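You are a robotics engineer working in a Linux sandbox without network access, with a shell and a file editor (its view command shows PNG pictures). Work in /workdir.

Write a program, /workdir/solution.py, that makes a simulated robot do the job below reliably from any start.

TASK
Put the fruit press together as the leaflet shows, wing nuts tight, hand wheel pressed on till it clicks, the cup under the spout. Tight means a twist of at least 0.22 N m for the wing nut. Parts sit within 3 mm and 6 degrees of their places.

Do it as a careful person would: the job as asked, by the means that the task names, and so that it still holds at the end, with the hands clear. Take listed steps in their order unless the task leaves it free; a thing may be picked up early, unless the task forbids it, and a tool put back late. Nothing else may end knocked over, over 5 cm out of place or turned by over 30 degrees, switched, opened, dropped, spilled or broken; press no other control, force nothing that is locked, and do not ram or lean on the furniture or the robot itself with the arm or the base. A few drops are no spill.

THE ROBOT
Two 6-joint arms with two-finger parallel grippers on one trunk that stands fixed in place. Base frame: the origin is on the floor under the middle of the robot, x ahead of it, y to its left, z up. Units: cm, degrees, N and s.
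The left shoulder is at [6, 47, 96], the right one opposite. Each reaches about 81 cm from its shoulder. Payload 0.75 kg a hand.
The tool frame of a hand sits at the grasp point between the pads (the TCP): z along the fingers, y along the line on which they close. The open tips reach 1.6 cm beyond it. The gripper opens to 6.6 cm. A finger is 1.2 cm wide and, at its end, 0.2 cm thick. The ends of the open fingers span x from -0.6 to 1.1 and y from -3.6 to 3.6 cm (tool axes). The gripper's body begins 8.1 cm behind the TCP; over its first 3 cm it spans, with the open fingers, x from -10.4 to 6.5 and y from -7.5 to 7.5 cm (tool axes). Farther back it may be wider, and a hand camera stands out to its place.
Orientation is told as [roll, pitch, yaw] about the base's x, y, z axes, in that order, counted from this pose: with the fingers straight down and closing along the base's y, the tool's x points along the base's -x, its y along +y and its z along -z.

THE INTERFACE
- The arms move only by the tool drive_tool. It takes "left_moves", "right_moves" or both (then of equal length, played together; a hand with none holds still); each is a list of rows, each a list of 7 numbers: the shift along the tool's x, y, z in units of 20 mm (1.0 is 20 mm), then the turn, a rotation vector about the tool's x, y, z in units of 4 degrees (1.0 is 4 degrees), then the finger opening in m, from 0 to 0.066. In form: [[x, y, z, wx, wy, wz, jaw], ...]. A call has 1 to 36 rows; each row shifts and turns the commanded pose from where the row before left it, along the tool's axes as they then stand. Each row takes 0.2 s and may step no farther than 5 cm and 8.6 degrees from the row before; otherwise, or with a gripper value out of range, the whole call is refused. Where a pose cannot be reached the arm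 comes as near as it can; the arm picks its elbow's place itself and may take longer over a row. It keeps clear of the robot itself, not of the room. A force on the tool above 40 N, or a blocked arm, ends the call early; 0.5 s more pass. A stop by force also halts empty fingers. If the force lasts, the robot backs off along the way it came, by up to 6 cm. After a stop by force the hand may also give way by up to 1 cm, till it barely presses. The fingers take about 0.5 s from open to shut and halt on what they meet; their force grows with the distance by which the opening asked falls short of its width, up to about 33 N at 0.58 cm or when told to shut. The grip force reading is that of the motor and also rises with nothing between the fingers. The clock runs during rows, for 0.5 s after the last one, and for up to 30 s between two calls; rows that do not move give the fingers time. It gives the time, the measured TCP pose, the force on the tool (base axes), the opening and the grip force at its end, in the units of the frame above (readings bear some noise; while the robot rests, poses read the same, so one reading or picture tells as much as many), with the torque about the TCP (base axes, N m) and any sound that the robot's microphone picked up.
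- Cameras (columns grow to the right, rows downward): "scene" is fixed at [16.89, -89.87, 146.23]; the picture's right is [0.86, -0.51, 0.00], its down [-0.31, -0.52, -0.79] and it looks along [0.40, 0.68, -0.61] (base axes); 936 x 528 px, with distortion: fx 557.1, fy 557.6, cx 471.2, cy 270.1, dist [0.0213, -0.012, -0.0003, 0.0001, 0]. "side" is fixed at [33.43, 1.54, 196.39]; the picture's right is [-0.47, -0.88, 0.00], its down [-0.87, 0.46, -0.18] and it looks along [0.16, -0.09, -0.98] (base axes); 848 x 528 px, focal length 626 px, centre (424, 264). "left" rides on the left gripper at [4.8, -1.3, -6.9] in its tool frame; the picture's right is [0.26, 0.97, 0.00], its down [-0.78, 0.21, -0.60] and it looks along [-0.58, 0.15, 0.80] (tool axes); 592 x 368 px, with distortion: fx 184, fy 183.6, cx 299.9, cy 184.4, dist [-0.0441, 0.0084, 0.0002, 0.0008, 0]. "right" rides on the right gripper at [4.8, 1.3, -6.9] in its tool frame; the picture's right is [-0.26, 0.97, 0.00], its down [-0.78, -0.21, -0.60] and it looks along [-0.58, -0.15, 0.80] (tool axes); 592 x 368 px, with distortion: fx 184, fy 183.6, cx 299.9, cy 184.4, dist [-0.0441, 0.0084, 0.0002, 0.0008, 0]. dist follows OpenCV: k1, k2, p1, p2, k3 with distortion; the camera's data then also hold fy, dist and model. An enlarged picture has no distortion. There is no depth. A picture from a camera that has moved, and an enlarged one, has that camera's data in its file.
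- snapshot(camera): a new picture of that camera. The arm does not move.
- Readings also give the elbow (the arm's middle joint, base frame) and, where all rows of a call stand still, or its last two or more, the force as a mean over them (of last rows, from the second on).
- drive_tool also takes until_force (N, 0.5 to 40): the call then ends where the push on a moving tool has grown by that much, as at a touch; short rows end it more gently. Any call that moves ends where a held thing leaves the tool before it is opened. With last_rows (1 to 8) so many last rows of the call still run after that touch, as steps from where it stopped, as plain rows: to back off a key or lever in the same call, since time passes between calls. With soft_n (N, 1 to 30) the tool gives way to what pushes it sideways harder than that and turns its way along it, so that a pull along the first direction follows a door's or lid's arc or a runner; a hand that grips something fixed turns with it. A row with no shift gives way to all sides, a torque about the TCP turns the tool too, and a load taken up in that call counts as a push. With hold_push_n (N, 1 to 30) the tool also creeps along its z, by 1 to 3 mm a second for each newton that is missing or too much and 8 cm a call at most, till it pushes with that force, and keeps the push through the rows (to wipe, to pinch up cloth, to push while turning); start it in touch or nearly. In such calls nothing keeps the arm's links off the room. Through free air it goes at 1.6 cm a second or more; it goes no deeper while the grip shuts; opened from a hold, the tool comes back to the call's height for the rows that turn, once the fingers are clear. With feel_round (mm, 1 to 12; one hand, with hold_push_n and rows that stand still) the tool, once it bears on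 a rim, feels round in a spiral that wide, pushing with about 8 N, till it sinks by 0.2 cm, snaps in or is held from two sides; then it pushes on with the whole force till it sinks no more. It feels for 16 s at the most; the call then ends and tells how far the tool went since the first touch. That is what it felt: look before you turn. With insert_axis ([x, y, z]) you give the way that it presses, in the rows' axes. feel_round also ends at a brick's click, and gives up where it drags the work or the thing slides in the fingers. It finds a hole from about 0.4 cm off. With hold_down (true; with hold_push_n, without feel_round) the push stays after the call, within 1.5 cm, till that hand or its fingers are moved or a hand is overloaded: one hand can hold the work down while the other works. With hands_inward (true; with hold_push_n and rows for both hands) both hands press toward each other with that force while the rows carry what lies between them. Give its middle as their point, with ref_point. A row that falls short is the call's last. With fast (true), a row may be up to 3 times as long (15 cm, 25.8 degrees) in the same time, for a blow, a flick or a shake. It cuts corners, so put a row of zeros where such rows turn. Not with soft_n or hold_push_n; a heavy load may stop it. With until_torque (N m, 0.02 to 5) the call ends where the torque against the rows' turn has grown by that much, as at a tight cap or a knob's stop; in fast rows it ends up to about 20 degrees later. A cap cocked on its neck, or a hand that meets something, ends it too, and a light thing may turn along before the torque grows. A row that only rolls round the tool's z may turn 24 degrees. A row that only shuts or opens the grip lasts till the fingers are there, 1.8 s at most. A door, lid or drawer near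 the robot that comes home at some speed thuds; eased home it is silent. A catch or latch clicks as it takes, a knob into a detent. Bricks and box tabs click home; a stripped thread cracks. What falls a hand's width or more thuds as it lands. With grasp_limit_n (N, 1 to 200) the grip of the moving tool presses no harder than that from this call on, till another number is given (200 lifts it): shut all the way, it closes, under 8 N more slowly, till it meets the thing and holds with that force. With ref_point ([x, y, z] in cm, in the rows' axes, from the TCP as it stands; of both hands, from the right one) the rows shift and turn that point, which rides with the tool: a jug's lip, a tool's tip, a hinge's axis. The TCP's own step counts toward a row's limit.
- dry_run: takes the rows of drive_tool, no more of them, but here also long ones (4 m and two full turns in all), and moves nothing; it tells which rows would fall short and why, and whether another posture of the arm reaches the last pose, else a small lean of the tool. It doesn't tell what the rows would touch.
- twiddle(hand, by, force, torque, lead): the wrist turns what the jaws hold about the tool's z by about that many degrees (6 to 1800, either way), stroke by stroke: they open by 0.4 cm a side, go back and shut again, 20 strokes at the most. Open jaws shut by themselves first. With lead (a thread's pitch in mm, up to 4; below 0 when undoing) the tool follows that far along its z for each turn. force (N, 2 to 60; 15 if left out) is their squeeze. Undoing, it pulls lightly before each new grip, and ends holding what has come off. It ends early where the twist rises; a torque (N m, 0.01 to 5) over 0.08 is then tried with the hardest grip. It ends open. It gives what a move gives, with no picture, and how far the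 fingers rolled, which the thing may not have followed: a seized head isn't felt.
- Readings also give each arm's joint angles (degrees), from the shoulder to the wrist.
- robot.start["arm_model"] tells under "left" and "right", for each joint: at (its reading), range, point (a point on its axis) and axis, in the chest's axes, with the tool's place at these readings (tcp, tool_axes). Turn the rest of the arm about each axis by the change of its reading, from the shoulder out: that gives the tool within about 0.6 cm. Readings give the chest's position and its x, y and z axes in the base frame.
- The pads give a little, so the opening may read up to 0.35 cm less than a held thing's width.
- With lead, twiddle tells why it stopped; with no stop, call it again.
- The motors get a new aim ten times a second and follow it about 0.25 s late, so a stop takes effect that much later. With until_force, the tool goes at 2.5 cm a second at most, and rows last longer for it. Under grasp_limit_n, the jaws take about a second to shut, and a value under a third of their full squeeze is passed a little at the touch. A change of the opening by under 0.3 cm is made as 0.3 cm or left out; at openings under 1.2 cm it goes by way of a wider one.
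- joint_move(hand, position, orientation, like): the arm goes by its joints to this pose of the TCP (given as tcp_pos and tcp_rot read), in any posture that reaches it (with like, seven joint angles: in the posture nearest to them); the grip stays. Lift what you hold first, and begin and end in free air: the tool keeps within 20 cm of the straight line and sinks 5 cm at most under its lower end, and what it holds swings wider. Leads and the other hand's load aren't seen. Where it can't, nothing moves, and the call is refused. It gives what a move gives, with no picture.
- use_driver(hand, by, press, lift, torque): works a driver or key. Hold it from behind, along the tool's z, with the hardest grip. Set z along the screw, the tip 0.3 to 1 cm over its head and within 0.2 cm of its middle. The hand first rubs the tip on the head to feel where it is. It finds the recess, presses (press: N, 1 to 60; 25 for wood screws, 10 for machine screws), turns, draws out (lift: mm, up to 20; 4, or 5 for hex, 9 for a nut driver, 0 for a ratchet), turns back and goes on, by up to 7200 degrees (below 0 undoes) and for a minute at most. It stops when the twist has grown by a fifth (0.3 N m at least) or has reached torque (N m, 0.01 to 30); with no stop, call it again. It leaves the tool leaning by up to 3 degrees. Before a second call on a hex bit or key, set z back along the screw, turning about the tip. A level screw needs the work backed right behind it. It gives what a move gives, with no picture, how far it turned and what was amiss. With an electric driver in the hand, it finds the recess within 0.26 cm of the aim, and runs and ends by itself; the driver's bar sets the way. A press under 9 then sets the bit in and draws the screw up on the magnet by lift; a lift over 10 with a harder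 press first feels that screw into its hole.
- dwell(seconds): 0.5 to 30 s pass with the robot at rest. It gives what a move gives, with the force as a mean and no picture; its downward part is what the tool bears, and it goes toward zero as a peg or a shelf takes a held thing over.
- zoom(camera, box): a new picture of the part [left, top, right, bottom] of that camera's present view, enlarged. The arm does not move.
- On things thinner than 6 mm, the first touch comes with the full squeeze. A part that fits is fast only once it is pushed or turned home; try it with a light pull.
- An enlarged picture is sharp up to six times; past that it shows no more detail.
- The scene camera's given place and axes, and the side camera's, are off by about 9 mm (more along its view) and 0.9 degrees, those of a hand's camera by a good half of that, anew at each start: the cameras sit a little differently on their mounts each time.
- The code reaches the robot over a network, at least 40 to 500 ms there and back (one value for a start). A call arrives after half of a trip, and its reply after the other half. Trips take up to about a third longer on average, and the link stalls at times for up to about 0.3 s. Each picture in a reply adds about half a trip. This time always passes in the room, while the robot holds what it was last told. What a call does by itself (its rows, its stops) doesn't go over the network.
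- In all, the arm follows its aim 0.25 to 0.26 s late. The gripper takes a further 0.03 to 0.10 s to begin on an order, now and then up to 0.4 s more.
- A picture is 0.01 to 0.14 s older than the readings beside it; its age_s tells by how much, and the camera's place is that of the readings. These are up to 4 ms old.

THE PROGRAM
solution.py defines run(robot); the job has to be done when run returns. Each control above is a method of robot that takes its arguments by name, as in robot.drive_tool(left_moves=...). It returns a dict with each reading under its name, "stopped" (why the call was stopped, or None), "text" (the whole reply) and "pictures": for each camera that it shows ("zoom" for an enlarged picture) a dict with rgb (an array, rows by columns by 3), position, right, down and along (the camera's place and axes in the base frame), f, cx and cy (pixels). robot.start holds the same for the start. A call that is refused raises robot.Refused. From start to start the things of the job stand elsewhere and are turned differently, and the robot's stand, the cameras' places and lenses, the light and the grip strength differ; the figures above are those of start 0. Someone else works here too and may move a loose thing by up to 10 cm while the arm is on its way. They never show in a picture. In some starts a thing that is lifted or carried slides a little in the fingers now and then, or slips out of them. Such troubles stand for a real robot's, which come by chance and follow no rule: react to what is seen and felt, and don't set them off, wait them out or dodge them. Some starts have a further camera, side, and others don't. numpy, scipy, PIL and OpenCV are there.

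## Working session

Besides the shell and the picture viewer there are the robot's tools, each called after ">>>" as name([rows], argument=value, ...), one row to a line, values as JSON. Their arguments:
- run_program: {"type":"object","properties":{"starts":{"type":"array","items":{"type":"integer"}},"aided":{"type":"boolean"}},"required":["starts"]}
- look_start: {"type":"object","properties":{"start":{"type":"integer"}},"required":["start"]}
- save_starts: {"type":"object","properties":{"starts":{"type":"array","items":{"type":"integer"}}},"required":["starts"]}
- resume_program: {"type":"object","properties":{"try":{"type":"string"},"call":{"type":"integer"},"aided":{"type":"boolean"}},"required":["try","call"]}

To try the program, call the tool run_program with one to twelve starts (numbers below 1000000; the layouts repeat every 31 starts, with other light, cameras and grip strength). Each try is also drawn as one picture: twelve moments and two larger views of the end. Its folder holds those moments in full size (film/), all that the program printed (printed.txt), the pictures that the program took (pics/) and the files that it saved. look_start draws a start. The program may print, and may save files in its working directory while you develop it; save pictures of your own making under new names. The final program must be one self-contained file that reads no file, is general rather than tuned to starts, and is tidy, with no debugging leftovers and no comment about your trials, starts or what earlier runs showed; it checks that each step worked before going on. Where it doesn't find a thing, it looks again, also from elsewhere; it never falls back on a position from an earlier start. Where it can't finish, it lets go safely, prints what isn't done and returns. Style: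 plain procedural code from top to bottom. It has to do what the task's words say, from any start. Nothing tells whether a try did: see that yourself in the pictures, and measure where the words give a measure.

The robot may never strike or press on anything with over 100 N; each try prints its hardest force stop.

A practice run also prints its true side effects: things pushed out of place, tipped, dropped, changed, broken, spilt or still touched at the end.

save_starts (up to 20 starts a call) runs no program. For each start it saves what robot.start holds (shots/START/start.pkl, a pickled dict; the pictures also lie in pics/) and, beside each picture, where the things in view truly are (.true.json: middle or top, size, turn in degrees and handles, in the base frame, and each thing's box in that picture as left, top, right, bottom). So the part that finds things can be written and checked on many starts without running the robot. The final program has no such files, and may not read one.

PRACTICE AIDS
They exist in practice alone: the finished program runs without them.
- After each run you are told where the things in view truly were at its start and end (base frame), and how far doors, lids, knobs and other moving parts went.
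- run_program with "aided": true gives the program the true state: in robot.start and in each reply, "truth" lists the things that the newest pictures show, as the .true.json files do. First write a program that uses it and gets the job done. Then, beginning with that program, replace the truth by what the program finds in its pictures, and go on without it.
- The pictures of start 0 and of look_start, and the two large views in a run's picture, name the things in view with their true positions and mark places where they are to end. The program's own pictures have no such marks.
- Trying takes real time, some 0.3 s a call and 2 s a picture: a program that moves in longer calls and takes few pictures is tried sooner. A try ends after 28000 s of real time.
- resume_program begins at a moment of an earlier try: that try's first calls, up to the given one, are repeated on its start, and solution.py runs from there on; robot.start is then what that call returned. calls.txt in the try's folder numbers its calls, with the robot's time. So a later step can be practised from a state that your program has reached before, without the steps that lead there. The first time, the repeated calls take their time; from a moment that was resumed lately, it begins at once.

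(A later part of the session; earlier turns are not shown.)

```bash
cd /workdir; ls; ls dev dev/src; wc -l dev/src/*.py
```

```text
dev
mont.py
ortho.py
pics
runs
shots
solution.py
start0
stats.py
dev:
__pycache__
b_patch.py
b_solids_old.py
cam.py
cols.py
cover.py
dbg.py
exp1.py
exp10.py
exp11.py
exp12.py
exp13.py
exp14.py
exp15.py
exp16.py
exp17.py
exp18.py
exp2.py
exp3.py
exp4.py
exp5.py
exp6.py
exp7.py
exp8.py
exp9.py
exp_util.py
fitfing.py
harness.py
kin.py
lay_a.pkl
lay_b.pkl
layouts.py
load.py
m2.pkl
m3.pkl
meas1.py
meas2.py
meas3.py
meas4.py
meas5.py
modelfit.py
models0.py
sh.py
show.py
src
src_v1
t_mf.py
t_nut.py
t_nutfit.py
t_plan.py
t_pock.py
t_search.py
tri.py
vis0.py
why.py

dev/src:
a_math.py
b_solids.py
c_kinematics.py
d_parts.py
e_state.py
f_vision.py
g_search.py
h_plan.py
i_motion.py
j_look.py
k_handle.py
l_fasten.py
m_job.py
   83 dev/src/a_math.py
  160 dev/src/b_solids.py
   63 dev/src/c_kinematics.py
  105 dev/src/d_parts.py
  133 dev/src/e_state.py
  151 dev/src/f_vision.py
   96 dev/src/g_search.py
  304 dev/src/h_plan.py
  155 dev/src/i_motion.py
  178 dev/src/j_look.py
  205 dev/src/k_handle.py
  122 dev/src/l_fasten.py
  109 dev/src/m_job.py
 1864 total
```

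```bash
cd /workdir/dev; cat src/a_*.py src/b_*.py src/c_*.py
```

```text
from contextlib import suppress
from functools import lru_cache
from itertools import islice, permutations
from types import SimpleNamespace as Record

import cv2
import numpy as np
from scipy.spatial.transform import Rotation

cv2.setNumThreads(1)

# ---------------------------------------------------------------- poses (cm, degrees)

X, Y, Z = np.eye(3)


def rot(vector):
    return cv2.Rodrigues(np.radians(np.asarray(vector, float)))[0]


def rotvec(R):
    return np.degrees(Rotation.from_matrix(R).as_rotvec())


def turns(axis, degrees):
    """Rotation matrices about a base axis (0, 1 or 2), for any array of angles."""
    c, s = np.cos(np.radians(degrees)), np.sin(np.radians(degrees))
    R = np.zeros(np.shape(degrees) + (3, 3))
    i, j = (axis + 1) % 3, (axis + 2) % 3
    R[..., axis, axis], R[..., i, i], R[..., j, j], R[..., i, j], R[..., j, i] = 1, c, c, -s, s
    return R


def pose(R=np.eye(3), p=np.zeros(3)):
    T = np.zeros(max(R.shape[:-2], np.shape(p)[:-1], key=len) + (4, 4))
    T[..., :3, :3], T[..., :3, 3], T[..., 3, 3] = R, p, 1
    return T


def at(x=0.0, y=0.0, z=0.0, yaw=0.0):
    return pose(turns(2, yaw), (x, y, z))


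def inverse(T):
    return np.linalg.inv(T)


def apply(T, points):
    return np.asarray(points) @ T[:3, :3].T + T[:3, 3]


def shifted(T, shift):
    return pose(T[..., :3, :3], T[..., :3, 3] + shift)


def nudged(T, step):
    """T shifted by step[:3] and turned about its own origin by step[3:], both in world axes."""
    return pose(rot(step[3:]) @ T[:3, :3], T[:3, 3] + step[:3])


def gap(A, B):
    """The step that nudges pose A onto pose B."""
    return np.r_[B[:3, 3] - A[:3, 3], rotvec(B[:3, :3] @ A[:3, :3].T)]


def norm(v):
    return np.sqrt(np.einsum('...i,...i', v, v))


def unit(v):
    return v / np.maximum(norm(v), 1e-9)[..., None]


def heading(v):
    return np.degrees(np.arctan2(v[1], v[0]))


def wrap(angle, period=360.0):
    return (angle + period / 2) % period - period / 2


def lean(T):
    return np.degrees(np.arccos(np.clip(T[2, 2], -1, 1)))


# ---------------------------------------------------------------- solid models
# A model is a set of convex solids and upright drums. Its marks are what a camera can see of it: rows
# of point, direction and flank. A mark with a flank lies that far beside a drum's axis, on its outline.

def spaced(a, b, step):
    n = int(np.clip(round(norm(b - a) / step), 2, 25 / step))
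    return a + np.outer((np.arange(n) + 0.5) / n, b - a)


def line(a, b, flanks=(0.0, 0.0)):
    a, b = np.array(a, float), np.array(b, float)
    points = spaced(a, b, 0.2)
    return Record(marks=np.c_[points, np.tile(unit(b - a), (len(points), 1)), np.linspace(*flanks, len(points))])


def circle(r, z, x=0.0, y=0.0, flank=0.0):
    a = np.linspace(0, 2 * np.pi, int(10 * np.pi * r), endpoint=False)
    return Record(marks=np.c_[x + r * np.cos(a), y + r * np.sin(a), z + 0 * a, -np.sin(a), np.cos(a), 0 * a, flank + 0 * a])


def loft(low, high, marked=True):
    """The convex solid between two matching polygons of up to six corners."""
    low, high = np.array(low, float), np.array(high, float)
    corners = np.vstack([low, high])
    ahead_low, ahead_high = np.roll(low, -1, 0), np.roll(high, -1, 0)
    ends = [np.cross(face[1] - face[0], face[2] - face[1]) for face in (low, high)]
    normals = unit(np.vstack([ends, np.cross(ahead_high - low, high - ahead_low)]))
    normals *= np.sign(np.sum(normals * (np.vstack([low[0], high[0], low]) - corners.mean(0)), 1))[:, None]
    edges = list(zip(np.vstack([low, high, low]), np.vstack([ahead_low, ahead_high, high])))
    return Record(planes=np.resize(np.c_[normals, (normals @ corners.T).max(1)], (8, 4)), corners=corners,
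                  skin=np.vstack([corners] + [spaced(a, b, 0.7) for a, b in edges]),
                  marks=np.vstack([line(a, b).marks for a, b in edges]) if marked else np.zeros((0, 7)))


def prism(outline, z0, z1, place=np.eye(4), marked=True):
    return loft(*[apply(place, [(x, y, z) for x, y in outline]) for z in (z0, z1)], marked)


def box(x0, x1, y0, y1, z0, z1, place=np.eye(4), marked=True):
    return prism([(x0, y0), (x1, y0), (x1, y1), (x0, y1)], z0, z1, place, marked)


def drum(r, z0, z1, x=0.0, y=0.0, bore=0.0, r_top=None, marked=True):
    """An upright cylinder, cone or tube."""
    r_top = r_top or r
    edges = [circle(r, z0, x, y), circle(r_top, z1, x, y)] + [circle(bore, z, x, y) for z in (z0, z1)]
    if z1 - z0 > 0.45:
        edges += [line((x, y, z0), (x, y, z1), (side * r, side * r_top)) for side in (1, -1)]
    rings = [circle(max(r, r_top), z, x, y) for z in np.linspace(z0, z1, 2 + int((z1 - z0) / max(r, 0.7)))]
    return Record(drum=[x, y, z0, z1, r, r_top, bore], skin=np.vstack([c.marks[::2, :3] for c in rings]),
                  marks=np.vstack([e.marks for e in edges]) if marked else np.zeros((0, 7)))


def model(*solids, **traits):
    convex = [s for s in solids if hasattr(s, 'planes')]
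    m = Record(planes=np.array([s.planes for s in convex]).reshape(-1, 8, 4),
               middles=np.array([s.corners.mean(0) for s in convex]).reshape(-1, 3),
               radii=np.array([norm(s.corners - s.corners.mean(0)).max() for s in convex]),
               drums=np.array([s.drum for s in solids if hasattr(s, 'drum')]).reshape(-1, 7),
               skin=np.vstack([s.skin for s in solids if hasattr(s, 'skin')]), **traits)
    marks = np.vstack([s.marks for s in solids])
    marks = marks[(distance(m, marks[:, :3]) > -0.03) | (marks[:, 6] != 0)]
    m.marks = marks[np.random.default_rng(0).permutation(len(marks))]
    m.low, m.high = m.skin.min(0), m.skin.max(0)
    m.middle = (m.low + m.high) / 2
    m.radius = norm(m.skin - m.middle).max()
    return m


def distance(m, points):
    """Signed distance from points (in the model's frame) to the model."""
    d = np.full(len(points), np.inf)
    if len(m.planes):
        d = (m.planes[:, :, :3] @ points.T - m.planes[:, :, 3:]).max(1).min(0)
    if len(m.drums):
        x, y, z0, z1, r0, r1, bore = m.drums.T[:, :, None]
        r = np.hypot(points[:, 0] - x, points[:, 1] - y)
        side = np.maximum(r - np.maximum(r0, r1), np.where(bore > 0, bore - r, -np.inf))
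        end = np.maximum(z0 - points[:, 2], points[:, 2] - z1)
        both = np.hypot(np.maximum(side, 0), np.maximum(end, 0)) + np.minimum(np.maximum(side, end), 0)
        d = np.minimum(d, both.min(0))
    return d


def scenery(shapes):
    """A list of (model, pose), made ready for many tests of clearance."""
    return Record(shapes=shapes, into=inverse(np.array([T for _, T in shapes])),
                  middles=np.array([m.middle for m, _ in shapes]), halves=np.array([m.high - m.middle for m, _ in shapes]))


def clearance(shapes, others, enough):
    """The least distance from a list of (model, pose) to a scenery, counted up to enough."""
    least = enough
    for a, A in shapes:
        T = others.into @ A
        R, half = T[:, :3, :3], a.high - a.middle
        offset = R @ a.middle + T[:, :3, 3] - others.middles
        apart = np.maximum(np.abs(offset) - np.abs(R) @ half - others.halves,
                           np.abs(offset[:, None] @ R)[:, 0] - (others.halves[:, None] @ np.abs(R))[:, 0] - half).max(1)
        for k in np.nonzero(apart < least)[0]:
            b = others.shapes[k][0]
            for m, points in ((b, apply(T[k], a.skin)), (a, apply(inverse(T[k]), b.skin))):
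                inside = np.abs(points - m.middle) < m.high - m.middle + max(least, 0)
                points = points[inside[:, 0] & inside[:, 1] & inside[:, 2]]
                if len(points):
                    least = min(least, distance(m, points).min())
            if least < 0:
                return least
    return least


def blocks(m, eye, points):
    """Which lines of sight from eye to points (in the model's frame) the model cuts."""
    length = norm(points - eye)
    rays = (points - eye) / length[:, None]
    hidden = np.zeros(len(points), bool)
    if len(m.planes):
        to = m.middles - eye
        i, j = np.nonzero(np.sum(to ** 2, 1) - (rays @ to.T) ** 2 < m.radii ** 2)
        slope = np.einsum('nkc,nc->nk', m.planes[j, :, :3], rays[i])
        t = (m.planes[:, :, 3] - m.planes[:, :, :3] @ eye)[j] / np.where(np.abs(slope) < 1e-9, 1e-9, slope)
        enter = np.maximum(np.where(slope <= -1e-9, t, -np.inf).max(1), 0)
        leave = np.minimum(np.where(slope > -1e-9, t, np.inf).min(1), length[i])
        hidden[i[leave - enter > 0.04]] = True
    if len(m.drums):
        x, y, z0, z1, r0, r1, bore = m.drums.T[:, :, None]
        flat = rays[:, 0] ** 2 + rays[:, 1] ** 2 + 1e-12
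        nearest = ((x - eye[0]) * rays[:, 0] + (y - eye[1]) * rays[:, 1]) / flat
        miss = (x - eye[0]) ** 2 + (y - eye[1]) ** 2 - nearest ** 2 * flat
        rise = np.where(np.abs(rays[:, 2]) < 1e-9, 1e-9, rays[:, 2])
        t0, t1 = (z0 - eye[2]) / rise, (z1 - eye[2]) / rise
        enter, leave = np.maximum(np.minimum(t0, t1), 0), np.minimum(np.maximum(t0, t1), length)
        inside = []
        for r in (np.minimum(r0, r1) - 0.01, bore):
            half = np.sqrt(np.maximum(r ** 2 - miss, 0) / flat)
            inside.append(np.maximum(np.minimum(leave, nearest + half) - np.maximum(enter, nearest - half), 0))
        hidden |= (inside[0] - inside[1] > 0.04).any(0)
    return hidden


def hidden_by(shapes, eye, points):
    hidden = np.zeros(len(points), bool)
    rays = unit(points - eye)
    for m, T in shapes:
        near = ~hidden & (norm(np.cross(apply(T, m.middle) - eye, rays)) < m.radius)
        if near.any():
            hidden[near] = blocks(m, apply(inverse(T), eye), apply(inverse(T), points[near]))
    return hidden


def seen_from(marks, eye):
    """Where the marks lie for an eye (or an array of eyes) in the model's frame."""
    points, along, flank = marks[:, :3], marks[:, 3:6], marks[:, 6:]
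    back = eye[..., None, :] - points
    back = back - along * np.sum(back * along, -1, keepdims=True)
    near = np.minimum(np.abs(flank) / np.maximum(norm(back), 1e-6)[..., None], 1)
    back = unit(back)
    return points + np.abs(flank) * near * back + flank * np.sqrt(1 - near ** 2) * np.cross(along, back)


# ---------------------------------------------------------------- arm kinematics

UPPER_ARM, FOREARM, HAND, BEND = 30.585, 29.98, 19.96, 11.25
LOWEST = np.array([-172.0, -100, 28.0, -170, -100, -170])
HIGHEST = np.array([172.0, 68.8, 170, 170, 121, 170])
LEEWAY = np.array([1.0, 1, 3, 3, 3, 3])
FINGERS_DOWN = np.diag([-1.0, 1, -1])


def links(arm, q):
    """Poses of the upper arm (at the shoulder), the forearm (at the elbow) and the tool."""
    swing = turns(2, q[..., 0])
    upper = swing @ turns(1, q[..., 1] + BEND)
    elbow = arm.shoulder + upper[..., 2] * UPPER_ARM
    fore = swing @ turns(1, q[..., 1] + q[..., 2]) @ turns(2, q[..., 3])
    tool = fore @ turns(1, q[..., 4]) @ turns(2, q[..., 5])
    tcp = elbow + fore[..., 2] * FOREARM + tool[..., 2] * HAND
    return pose(upper, arm.shoulder), pose(fore, elbow), pose(tool, tcp)


def forward(arm, q):
    return links(arm, q)[2]


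def backward(arm, T, near):
    """The joint angles for tool poses T, with the wrist bent the way that lies nearest to the angles near."""
    w = T[..., :3, 3] - T[..., :3, 2] * HAND - arm.shoulder
    d = np.maximum(norm(w), 1.0)
    swing = np.degrees(np.arctan2(w[..., 1], w[..., 0]))
    drop = np.degrees(np.arccos(w[..., 2] / d))
    a = np.degrees(np.arccos(np.clip((UPPER_ARM ** 2 + d * d - FOREARM ** 2) / (2 * UPPER_ARM * d), -1, 1)))
    b = np.degrees(np.arccos(np.clip((FOREARM ** 2 + d * d - UPPER_ARM ** 2) / (2 * FOREARM * d), -1, 1)))
    W = np.swapaxes(turns(2, swing) @ turns(1, drop + b), -1, -2) @ T[..., :3, :3]
    both = [np.stack([swing, drop - a - BEND, a + b + BEND,
                      np.degrees(np.arctan2(s * W[..., 1, 2], s * W[..., 0, 2])),
                      s * np.degrees(np.arccos(np.clip(W[..., 2, 2], -1, 1))),
                      np.degrees(np.arctan2(s * W[..., 2, 1], -s * W[..., 2, 0]))], -1) for s in (1, -1)]
    return np.where((norm(both[0] - near) <= norm(both[1] - near))[..., None], *both)


def allowed(q, leeway=0.0):
    return np.all((q >= LOWEST - leeway * LEEWAY) & (q <= HIGHEST + leeway * LEEWAY), -1)


def jacobian(arm, q):
    """How the tool is nudged by one degree of each joint."""
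    upper, fore, tool = links(arm, q)
    wrist = tool[:3, 3] - tool[:3, 2] * HAND
    axes = np.array([Z, upper[:3, 1], upper[:3, 1], fore[:3, 2], fore[:3, 1], tool[:3, 2]])
    pivots = np.array([arm.shoulder, arm.shoulder, fore[:3, 3], wrist, wrist, wrist])
    return np.hstack([np.radians(np.cross(axes, tool[:3, 3] - pivots)), axes]).T


def read_joints(arm, reply):
    """The motors' angles; the tool's reading has more digits and sharpens them."""
    q = np.array(reply[arm.name + '_joint angles'])[[0, 1, 3, 4, 5, 6]] * arm.mirror
    roll, pitch, yaw = reply[arm.name + '_tcp_rot']
    T = pose(turns(2, yaw) @ turns(1, pitch) @ turns(0, roll) @ FINGERS_DOWN, reply[arm.name + '_tcp_pos'])
    weight = np.array([6, 6, 6, 1, 1, 1])
    J = jacobian(arm, q) * weight[:, None]
    return q + np.linalg.solve(J.T @ J + np.eye(6), J.T @ (weight * gap(forward(arm, q), T)))
```

```bash
cd /workdir/dev; cat src/d_*.py src/e_*.py
```

```text
# ---------------------------------------------------------------- the press and its parts

TABLE = 74.0
TRAY_FLOOR, POCKET_TOP, POCKET_RADIUS = 5.53, 7.45, 5.525
POST_Y, POST_TOP, COLUMN_TOP = 9.8, 20.12, 11.79
PAD_X, PAD_TOP = -12.19, 0.23
STAVE_LENGTH, SLEEVE_LENGTH, BEAM_LOW, BEAM_TOP, PIN_FOOT, PIN_TOP = 9.0, 6.0, 2.21, 3.54, 9.3, 10.6
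RACK_SLOTS = [at(5.2 * k, 0, 0.8) for k in range(-2, 3)]
SIDEWAYS = pose(turns(0, 90))


def base_solids():
    solids = [drum(8.48, 5.28, TRAY_FLOOR, marked=False), drum(8.48, 5.28, 6.79, bore=8.07), circle(8.07, TRAY_FLOOR),
              drum(3.48, 0, PAD_TOP, PAD_X), box(PAD_X + 3.3, 0, -0.87, 0.87, 0, PAD_TOP),
              box(-11.16, -8.2, -1.05, 1.05, 5.28, TRAY_FLOOR)]
    for k in range(10):
        solids += [box(r, r + 0.29, -0.85, 0.85, TRAY_FLOOR, POCKET_TOP, at(yaw=18 + 36 * k)) for r in (4.61, 6.15)]
        solids += [prism([(5.4, -0.22), (6.28, -0.5), (6.28, 0.5), (5.4, 0.22)], TRAY_FLOOR, 7.4, at(yaw=36 * k))]
    for side in (1, -1):
        y = side * POST_Y
        solids += [drum(0.4, COLUMN_TOP, POST_TOP, 0, y), drum(1.29, 6.6, COLUMN_TOP, 0, y, r_top=1.09),
                   box(-1.3, 1.3, y - 1.3, y + 1.3, 0.6, 6.6), box(-4.29, 4.29, y - 1.56, y + 1.56, 0, 0.6),
                   box(-11.16, -8.2, side * 1.05, side * 1.48, 5.28, 6.66)]
    return solids


def part(name, solids, colour, spots, rests=(np.eye(4),), swing=180):
    """spots show the part's colour and the halo beside them does not; rests are its ways to lie."""
    m = model(*solids, name=name, colour=colour, spots=np.array(spots, float), rests=rests, swing=swing)
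    halo = np.vstack([m.spots + apply(at(yaw=a), X * r) for r in (1, 1.7, 2.6, 3.5) for a in range(0, 360, 30)])
    halo = halo[np.abs(distance(m, halo) - 1.1) < 0.4]
    m.halo = halo[np.random.default_rng(0).permutation(len(halo))[:16]]
    return m


def ring(r, z, n=8):
    return [(r * np.cos(a), r * np.sin(a), z) for a in (np.arange(n) + 0.5) * 2 * np.pi / n]


def rack_solids():
    return [box(-12.76, 12.76, -3.38, 3.38, 0, 0.75)] + [box(-12.76, 12.76, y, y + 0.84, 0.75, 2.53) for y in (0.63, -1.47)]


def stave_solid(place=np.eye(4)):
    return box(-1.35, 1.35, -0.47, 0.47, 0, STAVE_LENGTH, place)


WING = [(0.8, 0.0), (1.72, 0.85), (1.75, 2.07), (1.32, 2.22), (0.62, 1.1)]
BASE = part('base', base_solids(), 'green', ring(7.5, 6, 6) + [(0, 0, 5.5), (-10.5, 0, 6), (PAD_X - 2, 0, 0)] +
            [(x, side * POST_Y, z) for side in (1, -1) for x, z in ((-3, 0), (3, 0), (0, 10))], swing=30)
LEAFLET = part('leaflet', [prism([(0, 0.7), (18, 0), (15, 26.6)], -21, 21, SIDEWAYS, marked=False),
                           line((0, -21, 0.7), (0, 21, 0.7)), line((15, -21, 26.6), (15, 21, 26.6)),
                           line((0, -21, 0.7), (15, -21, 26.6)), line((0, 21, 0.7), (15, 21, 26.6))],
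               'pale', [(15 * s, y, 0.7 + 26 * s) for s in (0.03, 0.3, 0.6) for y in (-20, -10, 0, 10, 20)], swing=20)
RACK = part('rack', rack_solids(), 'slate', [(x, y, 0.7) for x in (-11, -4, 4, 11) for y in (-2.4, 2.4)])
FULL_RACK = part('rack', rack_solids() + [stave_solid(slot) for slot in RACK_SLOTS], 'slate', RACK.spots)
STAVE = part('stave', [stave_solid()], 'oak', [(0, 0, z) for z in (3, 4.5, 6, 7.5, 8.5)],
             (np.eye(4), at(0, 4.5, 0.5) @ SIDEWAYS, at(-4.5, 0, 1.4) @ pose(turns(1, 90))))
STRAINER = part('strainer', [drum(4.41, 0, 0.2), drum(0.79, 0.2, 3.0)], 'pale', ring(4, 0.2) + ring(2, 0.2, 4))
HOOP = part('hoop', [drum(6.6, 0, 1.5, bore=4.76)], 'pale', ring(5.7, 1.5, 12))
SLEEVE = part('sleeve', [drum(1.0, 0, SLEEVE_LENGTH, bore=0.44)], 'pale', ring(0.72, SLEEVE_LENGTH, 6),
              (np.eye(4), at(0, 3, 1) @ SIDEWAYS))
YOKE = part('yoke', [box(-11.37, 11.37, -1.29, 1.29, BEAM_LOW, BEAM_TOP), drum(1.59, 2.18, 4.15), drum(4.47, 0, 0.5),
                     drum(0.63, 0.5, 8.92), drum(0.9, 8.92, PIN_FOOT), drum(0.47, PIN_FOOT, PIN_TOP),
                     circle(0.46, BEAM_TOP, POST_Y), circle(0.46, BEAM_TOP, -POST_Y)],
            'red', [(x, 0, 3) for x in (-10.8, -8, -5.5, -3, 3, 5.5, 8, 10.8)])
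NUT = part('nut', [drum(0.84, 0, 1.1, bore=0.48)] + [prism(WING, -0.23, 0.23, at(yaw=a) @ SIDEWAYS) for a in (0, 180)],
           'brass', [(x, 0, z) for x, z in ((-1.4, 1.5), (-1, 0.8), (0, 0.5), (1, 0.8), (1.4, 1.5))],
           (at(0, 0.9, 0.84) @ SIDEWAYS, np.eye(4), at(z=2.22) @ pose(turns(0, 180))))
WHEEL = part('wheel', [drum(4.43, 0.51, 1.07, bore=3.87, marked=False), circle(4.15, 0.79, flank=0.46), circle(4.15, 0.79, flank=-0.46),
                       drum(1.3, 0, 2.43), circle(1.3, 1.36)] + [box(1.2, 3.9, -0.34, 0.34, 0.61, 1.0, at(yaw=90 * k)) for k in range(4)],
             'red', ring(4.15, 0.8, 12) + [(0, 0, 2)])
CUP = part('cup', [drum(2.6, 0, 3.74, bore=2.51, marked=False), drum(2.74, 3.74, 3.88, bore=2.51), drum(2.6, 0, 0.1, marked=False),
                   circle(2.6, 0), circle(2.51, 0.1)] + [line((0, 0, 0), (0, 0, 3.74), (r, r)) for r in (2.6, -2.6)],
           'enamel', ring(1.2, 3, 6), (np.eye(4), at(0, 1.9, 2.65) @ SIDEWAYS))

# ---------------------------------------------------------------- the robot's own shape


def finger(side, opening):
    def section(x0, x1, y0, y1, z):
        return [(x, side * (opening / 2 + y), z) for x, y in ((x0, y0), (x1, y0), (x1, y1), (x0, y1))]

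    tip, knee = section(-0.11, 0.85, -0.03, 0.18, 1.59), section(-1.98, 2.0, 0.47, 2.32, -3.8)
    root, foot = section(-2.6, 3.0, 0.5, 2.9, -4.9), section(-2.0, 2.5, 0.5, 3.0, -7.8)
    return [loft(tip, knee, marked=False), loft(knee, root, marked=False), loft(root, foot, marked=False),
            line(tip[0], tip[1]), line(tip[0], knee[0]), line(tip[2], knee[2])]


@lru_cache(maxsize=None)
def fingers(opening):
    return model(*finger(1, opening), *finger(-1, opening))


PALM = model(*[box(*size, marked=False) for size in (
    (-2, 2, -7.7, 7.7, -10.4, -7.8), (-3.7, 3.6, -3, 3, -10.6, -8.1), (-2.7, 2.7, -2.9, 2.9, -22, -10.5))])
MOUNT = model(box(-12.2, -6, -2.3, 2.3, -14.8, -9.6, marked=False), box(-6, -3, -2, 2, -14.5, -11.5, marked=False))
LENS = model(box(3, 6.6, -2.5, 2.5, -9.6, -7.2, marked=False))
FORE = model(drum(3.5, 0, FOREARM + 1, marked=False), drum(5.5, -2, 15, marked=False))
UPPER = model(drum(5.5, 0, UPPER_ARM + 2, marked=False))
TRUNK = model(box(-20, 19, -62, 62, 60, 84, marked=False), box(-8, 8, -6, 6, 84, 170, marked=False))
TABLE_TOP = model(box(-25, 47, -68, 68, -5, 0, marked=False))
WALL = model(box(-70, 60, 69, 80, -10, 80, marked=False))


# ---------------------------------------------------------------- what is known of the room
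# One Kalman filter holds the errors of the cameras' mounts, of the arms' readings and of every thing's pose.

class Setback(Exception):
    """A step that did not work and may be tried again."""


world = Record()
JOINT_ERROR = [0.7, 0.7, 0.7, 2.0, 2.0, 2.0]
JOINT_SLACK = np.array([0.1, 0.16, 0.16, 0.45, 0.45, 0.45])
STANDING = [1.5, 1.5, 0.02, 0.1, 0.1, 8.0]


def reserve(sigma):
    slot = slice(len(world.x), len(world.x) + len(sigma))
    world.x = np.r_[world.x, np.zeros(len(sigma))]
    world.P = np.pad(world.P, (0, len(sigma)))
    world.P[slot, slot] = np.diag(np.square(sigma))
    return slot


def new_thing(kind, T, sigma, hand=None):
    thing = Record(kind=kind, slot=reserve(np.zeros(6)), seated=False)
    reseat(thing, T, sigma, hand)
    return thing


def reseat(thing, T, sigma, hand=None):
    """Start the thing's estimate afresh; T and sigma are in the room's axes, or in the tool's of a hand."""
    thing.T, thing.hand = T, hand
    world.x[thing.slot] = world.P[thing.slot] = world.P[:, thing.slot] = 0
    world.P[thing.slot, thing.slot] = np.diag(np.square(sigma))


def doubt(thing, sigma):
    """Widen the thing's estimate by nudges about its origin or, if it is held, about the TCP."""
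    spread = about(np.eye(6), own_pose(thing)[:3, 3] * bool(thing.hand)) * sigma
    world.P[thing.slot, thing.slot] += spread @ spread.T


def lose(thing):
    """The thing is no longer where it was thought to be; it has to be looked for round there."""
    reseat(thing, place(thing), STANDING)
    thing.seated = False
    world.things = [other for other in world.things if other is not thing]
    world.lost.append(thing)
    for arm in world.arms:
        arm.held = None if arm.held is thing else arm.held


def true_joints(arm, stance=None):
    return (stance[arm.name][0] if stance else arm.q) + world.x[arm.error] + world.x[arm.slack]


def tool_pose(arm, stance=None):
    return shifted(forward(arm, true_joints(arm, stance)), world.x[arm.stand])


def own_pose(thing):
    return nudged(thing.T, world.x[thing.slot])


def place(thing, stance=None):
    return tool_pose(thing.hand, stance) @ own_pose(thing) if thing.hand else own_pose(thing)


def sway(thing, centre, stance=None):
    """How a point fixed to the thing is nudged by each number of the filter."""
    J = np.zeros((6, len(world.x)))
    own, carrier = np.eye(6), np.eye(4)
    if thing.hand:
        arm, carrier = thing.hand, tool_pose(thing.hand, stance)
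        J[:, arm.error] = J[:, arm.slack] = about(jacobian(arm, true_joints(arm, stance)), centre - carrier[:3, 3])
        J[:3, arm.stand] = np.eye(3)
        own = np.kron(np.eye(2), carrier[:3, :3])
    J[:, thing.slot] = about(own, centre - apply(carrier, own_pose(thing)[:3, 3]))
    return J


def about(nudges, lever):
    return np.vstack([nudges[:3] + np.radians(np.cross(nudges[3:].T, lever)).T, nudges[3:]])


def loosen(arm, travel):
    """The play in the joints is known less well the farther they have moved."""
    kept = np.exp(-(travel + 0.2 * travel.max()) / 60)
    world.x[arm.slack] *= kept
    world.P[arm.slack] *= kept[:, None]
    world.P[:, arm.slack] *= kept
    world.P[arm.slack, arm.slack] += np.diag(JOINT_SLACK ** 2 * (1 - kept ** 2))


def arm_shapes(arm, q, opening):
    upper, fore, tool = [shifted(T, world.x[arm.stand]) for T in links(arm, q)]
    return [(fingers(round(opening, 1)), tool), (PALM, tool), (MOUNT, tool), (LENS, tool), (FORE, fore), (UPPER, upper)]


def shapes_of(things, stance=None):
    return [(thing.kind, place(thing, stance)) for thing in things]


def camera_pose(picture):
    axes = np.array([picture['right'], picture['down'], picture['along']]).T
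    return pose(Rotation.from_matrix(axes).as_matrix(), picture['position'])


def set_up(robot):
    start = robot.start
    world.robot, world.x, world.P = robot, np.zeros(0), np.zeros((0, 0))
    world.arms, world.cameras, world.things, world.lost, world.random = [], [], [], [], np.random.default_rng(0)
    for name, side in (('right', 1), ('left', -1)):
        shoulder = np.add(start['chest position'], start['arm_model'][name]['point'][1])
        arm = Record(name=name, mirror=np.array([side, 1, 1, side, 1, side]), shoulder=shoulder, held=None, bias=np.zeros(6), astray=False,
                     error=reserve(JOINT_ERROR), slack=reserve(JOINT_SLACK), stand=reserve([0.25, 0.25, 0.25]))
        arm.q, arm.opening, arm.jaw = read_joints(arm, start), start[name + '_finger_gap'], 6.6
        arm.fingers = new_thing(None, np.eye(4), [0.03, 0.03, 0.03, 0.1, 0.1, 0.1], arm)
        world.arms.append(arm)
    for name, picture in start['pictures'].items():
        arm = next((arm for arm in world.arms if arm.name == name), None)
        if arm:
            mount = inverse(forward(arm, arm.q)) @ camera_pose(picture)
            camera = arm.camera = new_thing(None, mount, [0.35, 0.35, 0.35, 0.4, 0.4, 0.4], arm)
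        else:
            camera = new_thing(None, camera_pose(picture), [0.8, 0.8, 0.8, 0.7, 0.7, 0.7])
        camera.name, camera.lens = name, lens_of(picture)
        world.cameras.append(camera)


def lens_of(picture):
    return Record(f=np.array([picture['f'], picture.get('fy', picture['f'])]), size=np.array(picture['rgb'].shape[1::-1]),
                  centre=np.array([picture['cx'], picture['cy']]) - 0.5, dist=picture.get('dist'))
```

```bash
cd /workdir/dev; cat src/f_*.py src/g_*.py
```

```text
# ---------------------------------------------------------------- fitting models to pictures

def present_stance():
    return {arm.name: (arm.q, arm.opening) for arm in world.arms}


def make_view(camera, picture):
    """The picture as brightness and two colour contrasts, with the robot's stance when it was taken."""
    mix = np.array([[1 / 3, 1 / 3, 1 / 3], [1.5, -1.5, 0], [0, 1, -1]], np.float32)
    image = cv2.GaussianBlur(cv2.transform(np.log(picture['rgb'].astype(np.float32) + 16), mix), (0, 0), 0.8)
    return Record(camera=camera, lens=lens_of(picture), image=image, stance=present_stance(), maps={})


def project(lens, points):
    """Pixels of points in the camera's frame."""
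    xy = points[..., :2] / np.maximum(points[..., 2:], 0.3)
    if lens.dist is not None:
        k1, k2, p1, p2, _ = lens.dist
        x, y = xy[..., 0], xy[..., 1]
        r2 = np.minimum(x * x + y * y, 9)
        g = 1 + k1 * r2 + k2 * r2 * r2
        xy = np.stack([x * g + 2 * p1 * x * y + p2 * (r2 + 2 * x * x), y * g + p1 * (r2 + 2 * y * y) + 2 * p2 * x * y], -1)
    return xy * lens.f + lens.centre


def in_picture(lens, points):
    uv = project(lens, points)
    return np.all((uv > 3) & (uv < lens.size - 4), -1) & (points[..., 2] > 1)


def sample(image, uv):
    uv = uv.astype(np.float32)
    return cv2.remap(image, uv[..., 0], uv[..., 1], cv2.INTER_LINEAR)


def screens(camera, stance, but=None):
    """All that may stand in the camera's line of sight."""
    shapes = shapes_of([thing for thing in world.things if thing is not but], stance)
    for arm in world.arms:
        own = arm_shapes(arm, true_joints(arm, stance), stance[arm.name][1])
        shapes += own[but is arm.fingers:1 if camera.hand is arm else None]
    return shapes


def visible_marks(thing, camera, lens, stance, most=350):
    """Points and directions, in the room, of the thing's marks that the camera sees."""
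    kind = thing.kind or fingers(round(stance[thing.hand.name][1], 2))
    T, C = place(thing, stance), place(camera, stance)
    eye = apply(inverse(T), C[:3, 3])
    points = seen_from(kind.marks, eye)
    k = np.nonzero(in_picture(lens, apply(inverse(C) @ T, points)))[0][:3 * most]
    k = k[~blocks(kind, eye, points[k])]
    k = k[~hidden_by(screens(camera, stance, thing), C[:3, 3], apply(T, points[k]))][:most]
    return apply(T, points[k]), kind.marks[k, 3:6] @ T[:3, :3].T


def grain(view, level):
    """Edge strength times twice the edge's direction, smoothed to that level of a pyramid."""
    if ('grain', level) not in view.maps:
        if level:
            field = cv2.pyrDown(grain(view, level - 1)) * 1.6
        else:
            gx, gy = cv2.Sobel(view.image, cv2.CV_32F, 1, 0) / 4, cv2.Sobel(view.image, cv2.CV_32F, 0, 1) / 4
            xx, xy, yy = (gx * gx).sum(2), (gx * gy).sum(2), (gy * gy).sum(2)
            field = np.dstack([yy - xx, -2 * xy]) / (xx + yy + 0.02)[..., None]
        view.maps['grain', level] = field
    return view.maps['grain', level]


def grain_match(view, level, uv, along):
    field = sample(grain(view, level), uv / 2 ** level)
    x, y = along[..., 0], along[..., 1]
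    return field[..., 0] * (x * x - y * y) + field[..., 1] * 2 * x * y


def lock_on(view, uv, along, G, S, spread):
    """The likeliest nudge within the covariance S that lays the marks on edges; G takes nudges to pixels."""
    values, vectors = np.linalg.eigh(S)
    root = vectors * np.sqrt(np.maximum(values, 0))
    pixels = (G[:120] @ root).reshape(-1, 6)
    kept, width = np.zeros((1, 6)), 1.3
    while width * spread > 0.8:
        tries = kept[world.random.integers(len(kept), size=1200)] + width * world.random.normal(size=(1200, 6))
        tries[:len(kept)] = kept
        level = int(np.clip(np.log2(width * spread / 2.5), 0, 4))
        moved = uv[:120] + (tries @ pixels.T).reshape(len(tries), -1, 2)
        score = grain_match(view, level, moved, along[:120]).mean(1) - 0.004 * np.sum(tries ** 2, 1)
        kept, width = tries[np.argsort(-score)[:20]], width * 0.5
    return root @ kept[0]


def nearest_edges(view, uv, along, reach):
    """How far across each mark the best edge within reach lies, and how clear that edge is."""
    step = max(1.0, reach / 8)
    s = np.arange(-np.ceil(reach / step) - 2, np.ceil(reach / step) + 3) * step
    across = uv[:, None] + s[:, None] * np.c_[-along[:, 1], along[:, 0]][:, None]
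    profile = sum(sample(view.image, across + k * along[:, None]) for k in (-1.5, 0, 1.5)) / 3
    slope = norm(profile[:, 2:] - profile[:, :-2])
    inner = slope[:, 1:-1]
    peaks = (inner >= slope[:, :-2]) & (inner > slope[:, 2:]) & (inner > 0.05)
    merit = np.where(peaks, np.sqrt(inner) * np.exp(-(s[2:-2] / reach) ** 2), 0)
    i, j = np.arange(len(uv)), merit.argmax(1)
    a, b, c = slope[i, j], slope[i, j + 1], slope[i, j + 2]
    return s[j + 2] + step * 0.5 * (a - c) / np.minimum(a - 2 * b + c, -1e-6), peaks[i, j] * np.minimum(b / 0.2, 1)


def measure(thing, view):
    """Fit the thing's model to the view. The result is the nudge of the thing against the camera."""
    points, directions = visible_marks(thing, view.camera, view.lens, view.stance)
    if len(points) < 15:
        return None
    centre, into = points.mean(0), inverse(place(view.camera, view.stance))
    J = sway(thing, centre, view.stance) - sway(view.camera, centre, view.stance)
    S = J @ world.P @ J.T + 1e-8 * np.eye(6)
    scale = view.lens.f[0] / np.median(apply(into, points)[:, 2])
    noise = np.hypot(0.45, 0.015 * scale)

    def linearise(nudge):
        R = rot(nudge[3:])
        levers = (points - centre) @ R.T
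        local = apply(into, centre + nudge[:3] + levers)
        uv = project(view.lens, local)
        G = np.stack([project(view.lens, local + 0.01 * axis) - uv for axis in into[:3, :3].T], -1) / 0.01
        along = unit(np.einsum('nij,nj->ni', G, directions @ R.T))
        return uv, along, np.concatenate([G, np.radians(np.cross(levers[:, None], G))], -1)

    uv, along, G = linearise(np.zeros(6))
    spread = np.sqrt(np.einsum('nij,jk,nik->', G, S, G) / len(G) / 2)
    nudge = lock_on(view, uv, along, G, S, spread)
    for reach in np.array([8, 6, 5, 4, 4]) * noise:
        uv, along, G = linearise(nudge)
        offset, clear = nearest_edges(view, uv, along, reach)
        A = G[:, 1] * along[:, :1] - G[:, 0] * along[:, 1:]
        weight = clear / (1 + (3 * offset / reach) ** 2) ** 2
        weight *= min(0.3, 25 / max(weight.sum(), 1)) / noise ** 2
        H = A.T @ (A * weight[:, None])
        gain = np.linalg.inv(np.eye(6) + H @ S)
        pull = gain @ (A.T @ (weight * (offset + A @ nudge)))
        nudge = S @ pull
    agrees = (clear > 0) & (np.abs(offset) < 2 * noise)
    return Record(J=J, pull=pull, firmness=gain @ H, nudge=nudge, surprise=np.sqrt(nudge @ pull), count=len(points),
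                  quality=np.mean(agrees * np.clip(2 * grain_match(view, 0, uv[None], along)[0] + 0.5, 0, 1)))


def believe(fit):
    PJ = world.P @ fit.J.T
    world.x = world.x + PJ @ fit.pull
    world.P = world.P - PJ @ fit.firmness @ PJ.T
    world.P = (world.P + world.P.T) / 2


# ---------------------------------------------------------------- finding things on the table

TABLE_COLOUR = [5.0, 0.28, 0.33]
COLOURS = {'green': ([-1.1, -0.9, -0.15], [0.6, 0.3, 0.2]), 'slate': ([-1.0, -0.5, -0.5], [0.4, 0.15, 0.15]),
           'red': ([-0.3, 1.0, -0.25], [0.5, 0.4, 0.2]), 'brass': ([-0.4, 0.0, 0.7], [0.6, 0.2, 0.3]),
           'oak': ([-0.6, 0.3, 0.36], [0.4, 0.15, 0.25]), 'pale': ([0.35, -0.27, -0.32], [0.4, 0.1, 0.1]),
           'enamel': ([-0.2, -0.25, -0.3], [0.6, 0.1, 0.12])}
WORK_AREA = np.array([[22.0, -70.0], [92.0, 72.0]])
CELL = 6


def open_sight(view, height):
    """Where, on a coarse grid of the picture, the camera sees down to that height, and the points it sees there."""
    C, lens = place(view.camera, view.stance), view.lens
    uv = np.stack(np.meshgrid(*[np.arange(0, n, CELL, dtype=float) for n in lens.size]), -1)
    xy = (uv - lens.centre) / lens.f
    for _ in range(3):
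        xy += (uv - project(lens, np.dstack([xy, np.ones(xy.shape[:2])]))) / lens.f
    rays = np.dstack([xy, np.ones(xy.shape[:2])]) @ C[:3, :3].T
    points = C[:3, 3] + rays * (height - C[2, 3]) / np.minimum(rays[..., 2:], -1e-3)
    sight = np.all((points[..., :2] > WORK_AREA[0] - 10) & (points[..., :2] < WORK_AREA[1] + 10), -1)
    sight[sight] = ~hidden_by(screens(view.camera, view.stance), C[:3, 3], points[sight])
    return sight, points


def likeness(view, colour, level):
    """How near each pixel comes to the colour, which is told against that of the table."""
    if 'table' not in view.maps:
        sight, points = open_sight(view, TABLE)
        sight &= (np.abs(points[..., 0] - 58) < 20) & (np.abs(points[..., 1]) < 55)
        view.maps['table'] = np.median(view.image[::CELL, ::CELL][sight], 0) if sight.sum() > 150 else TABLE_COLOUR
    if (colour, level) not in view.maps:
        mean, spread = np.array(COLOURS[colour], np.float32)
        view.maps[colour, level] = cv2.pyrDown(likeness(view, colour, level - 1)) if level else np.exp(
            -0.5 * np.sum(((view.image - np.float32(view.maps['table']) - mean) / spread) ** 2, -1))
    return view.maps[colour, level]


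def evidence(kind, tries, views, sights, blur, marks):
    """How well the kind's colour and edges show at each of the poses tried, over all views that see it."""
    total, weight = np.zeros(len(tries)), np.full(len(tries), 0.6)
    for view, sight in zip(views, sights):
        T = inverse(place(view.camera, view.stance)) @ tries
        k = np.nonzero(sample(cv2.dilate(sight, np.ones((9, 9))), project(view.lens, T[None, :, :3, 3]) / CELL)[0])[0]
        if not len(k):
            continue
        R, t = np.swapaxes(T[k, :3, :3], 1, 2), T[k, None, :3, 3]
        level = int(np.clip(np.log2(blur * view.lens.f[0] / max(np.median(t[..., 2]), 5)), 0, 4))
        uv, halo = project(view.lens, kind.spots @ R + t), project(view.lens, kind.halo @ R + t)
        seen, like = sample(sight, uv / CELL), likeness(view, kind.colour, level)
        score = np.mean(seen * (sample(like, uv / 2 ** level) - sample(like, halo / 2 ** level).mean(1, keepdims=True)), 1)
        if marks:
            points = seen_from(kind.marks[:marks], -np.einsum('kij,kj->ki', R, t[:, 0])) @ R + t
            uv = project(view.lens, points)
            along = unit(project(view.lens, points + 0.05 * kind.marks[:marks, 3:6] @ R) - uv)
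            score += 2 * seen.mean(1) * grain_match(view, level, uv, along).mean(1)
        total[k] += score
        weight[k] += seen.mean(1)
    for thing in world.things:
        if thing.kind is kind:
            total[distance(kind, apply(inverse(place(thing)), tries[:, :3, :3] @ kind.middle + tries[:, :3, 3])) < 0.9] = 0
    return total / weight


def laid(kind, states):
    """Poses on the table for rows of x, y, yaw and the number of the way to lie."""
    places = pose(turns(2, states[:, 2]), np.c_[states[:, :2], np.full(len(states), TABLE)])
    return places @ np.array(kind.rests)[states[:, 3].astype(int)]


def search(kind, views, area=WORK_AREA, ways=1):
    """The likeliest poses of the kind within the area, best first, each with its score."""
    height = TABLE + max(apply(kind.rests[0], kind.spots)[:, 2].mean() - 1, 0.1)
    sights = [open_sight(view, height)[0].astype(np.float32) for view in views]
    n = int(np.clip(np.prod(area[1] - area[0]) * 2, 4000, 20000))
    states = np.c_[world.random.uniform(*area, (n, 2)), world.random.uniform(-kind.swing, kind.swing, n), world.random.integers(ways, size=n)]
    scores = evidence(kind, laid(kind, states), views, sights, 0.7, 0)
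    for keep, blur, turn in ((40, 1.0, 1), (24, 0.7, 0.4), (16, 0.5, 0.15), (10, 0.3, 0.08), (6, 0.15, 0.04), (6, 0.1, 0.02)):
        states = np.repeat(states[peaks(states, scores, keep)], 50, 0)
        change = world.random.normal(size=(len(states), 3)) * [blur, blur, turn * kind.swing * min(4 / kind.radius, 1) ** 0.5]
        change *= world.random.uniform(0, 1.3, (len(states), 1))
        change[::50] = 0
        states[:, :3] += change
        scores = evidence(kind, laid(kind, states), views, sights, blur, 100 if kind.radius < 10 else 250)
    best = peaks(states, scores, 3, 3.5)
    return list(zip(laid(kind, states[best]), scores[best]))


def peaks(states, scores, count, apart=1.5):
    scores, best = scores.copy(), []
    while len(best) < count and scores.max() > -np.inf:
        best.append(scores.argmax())
        scores[(norm(states[:, :2] - states[best[-1], :2]) < apart) & (states[:, 3] == states[best[-1], 3])] = -np.inf
    return best
```

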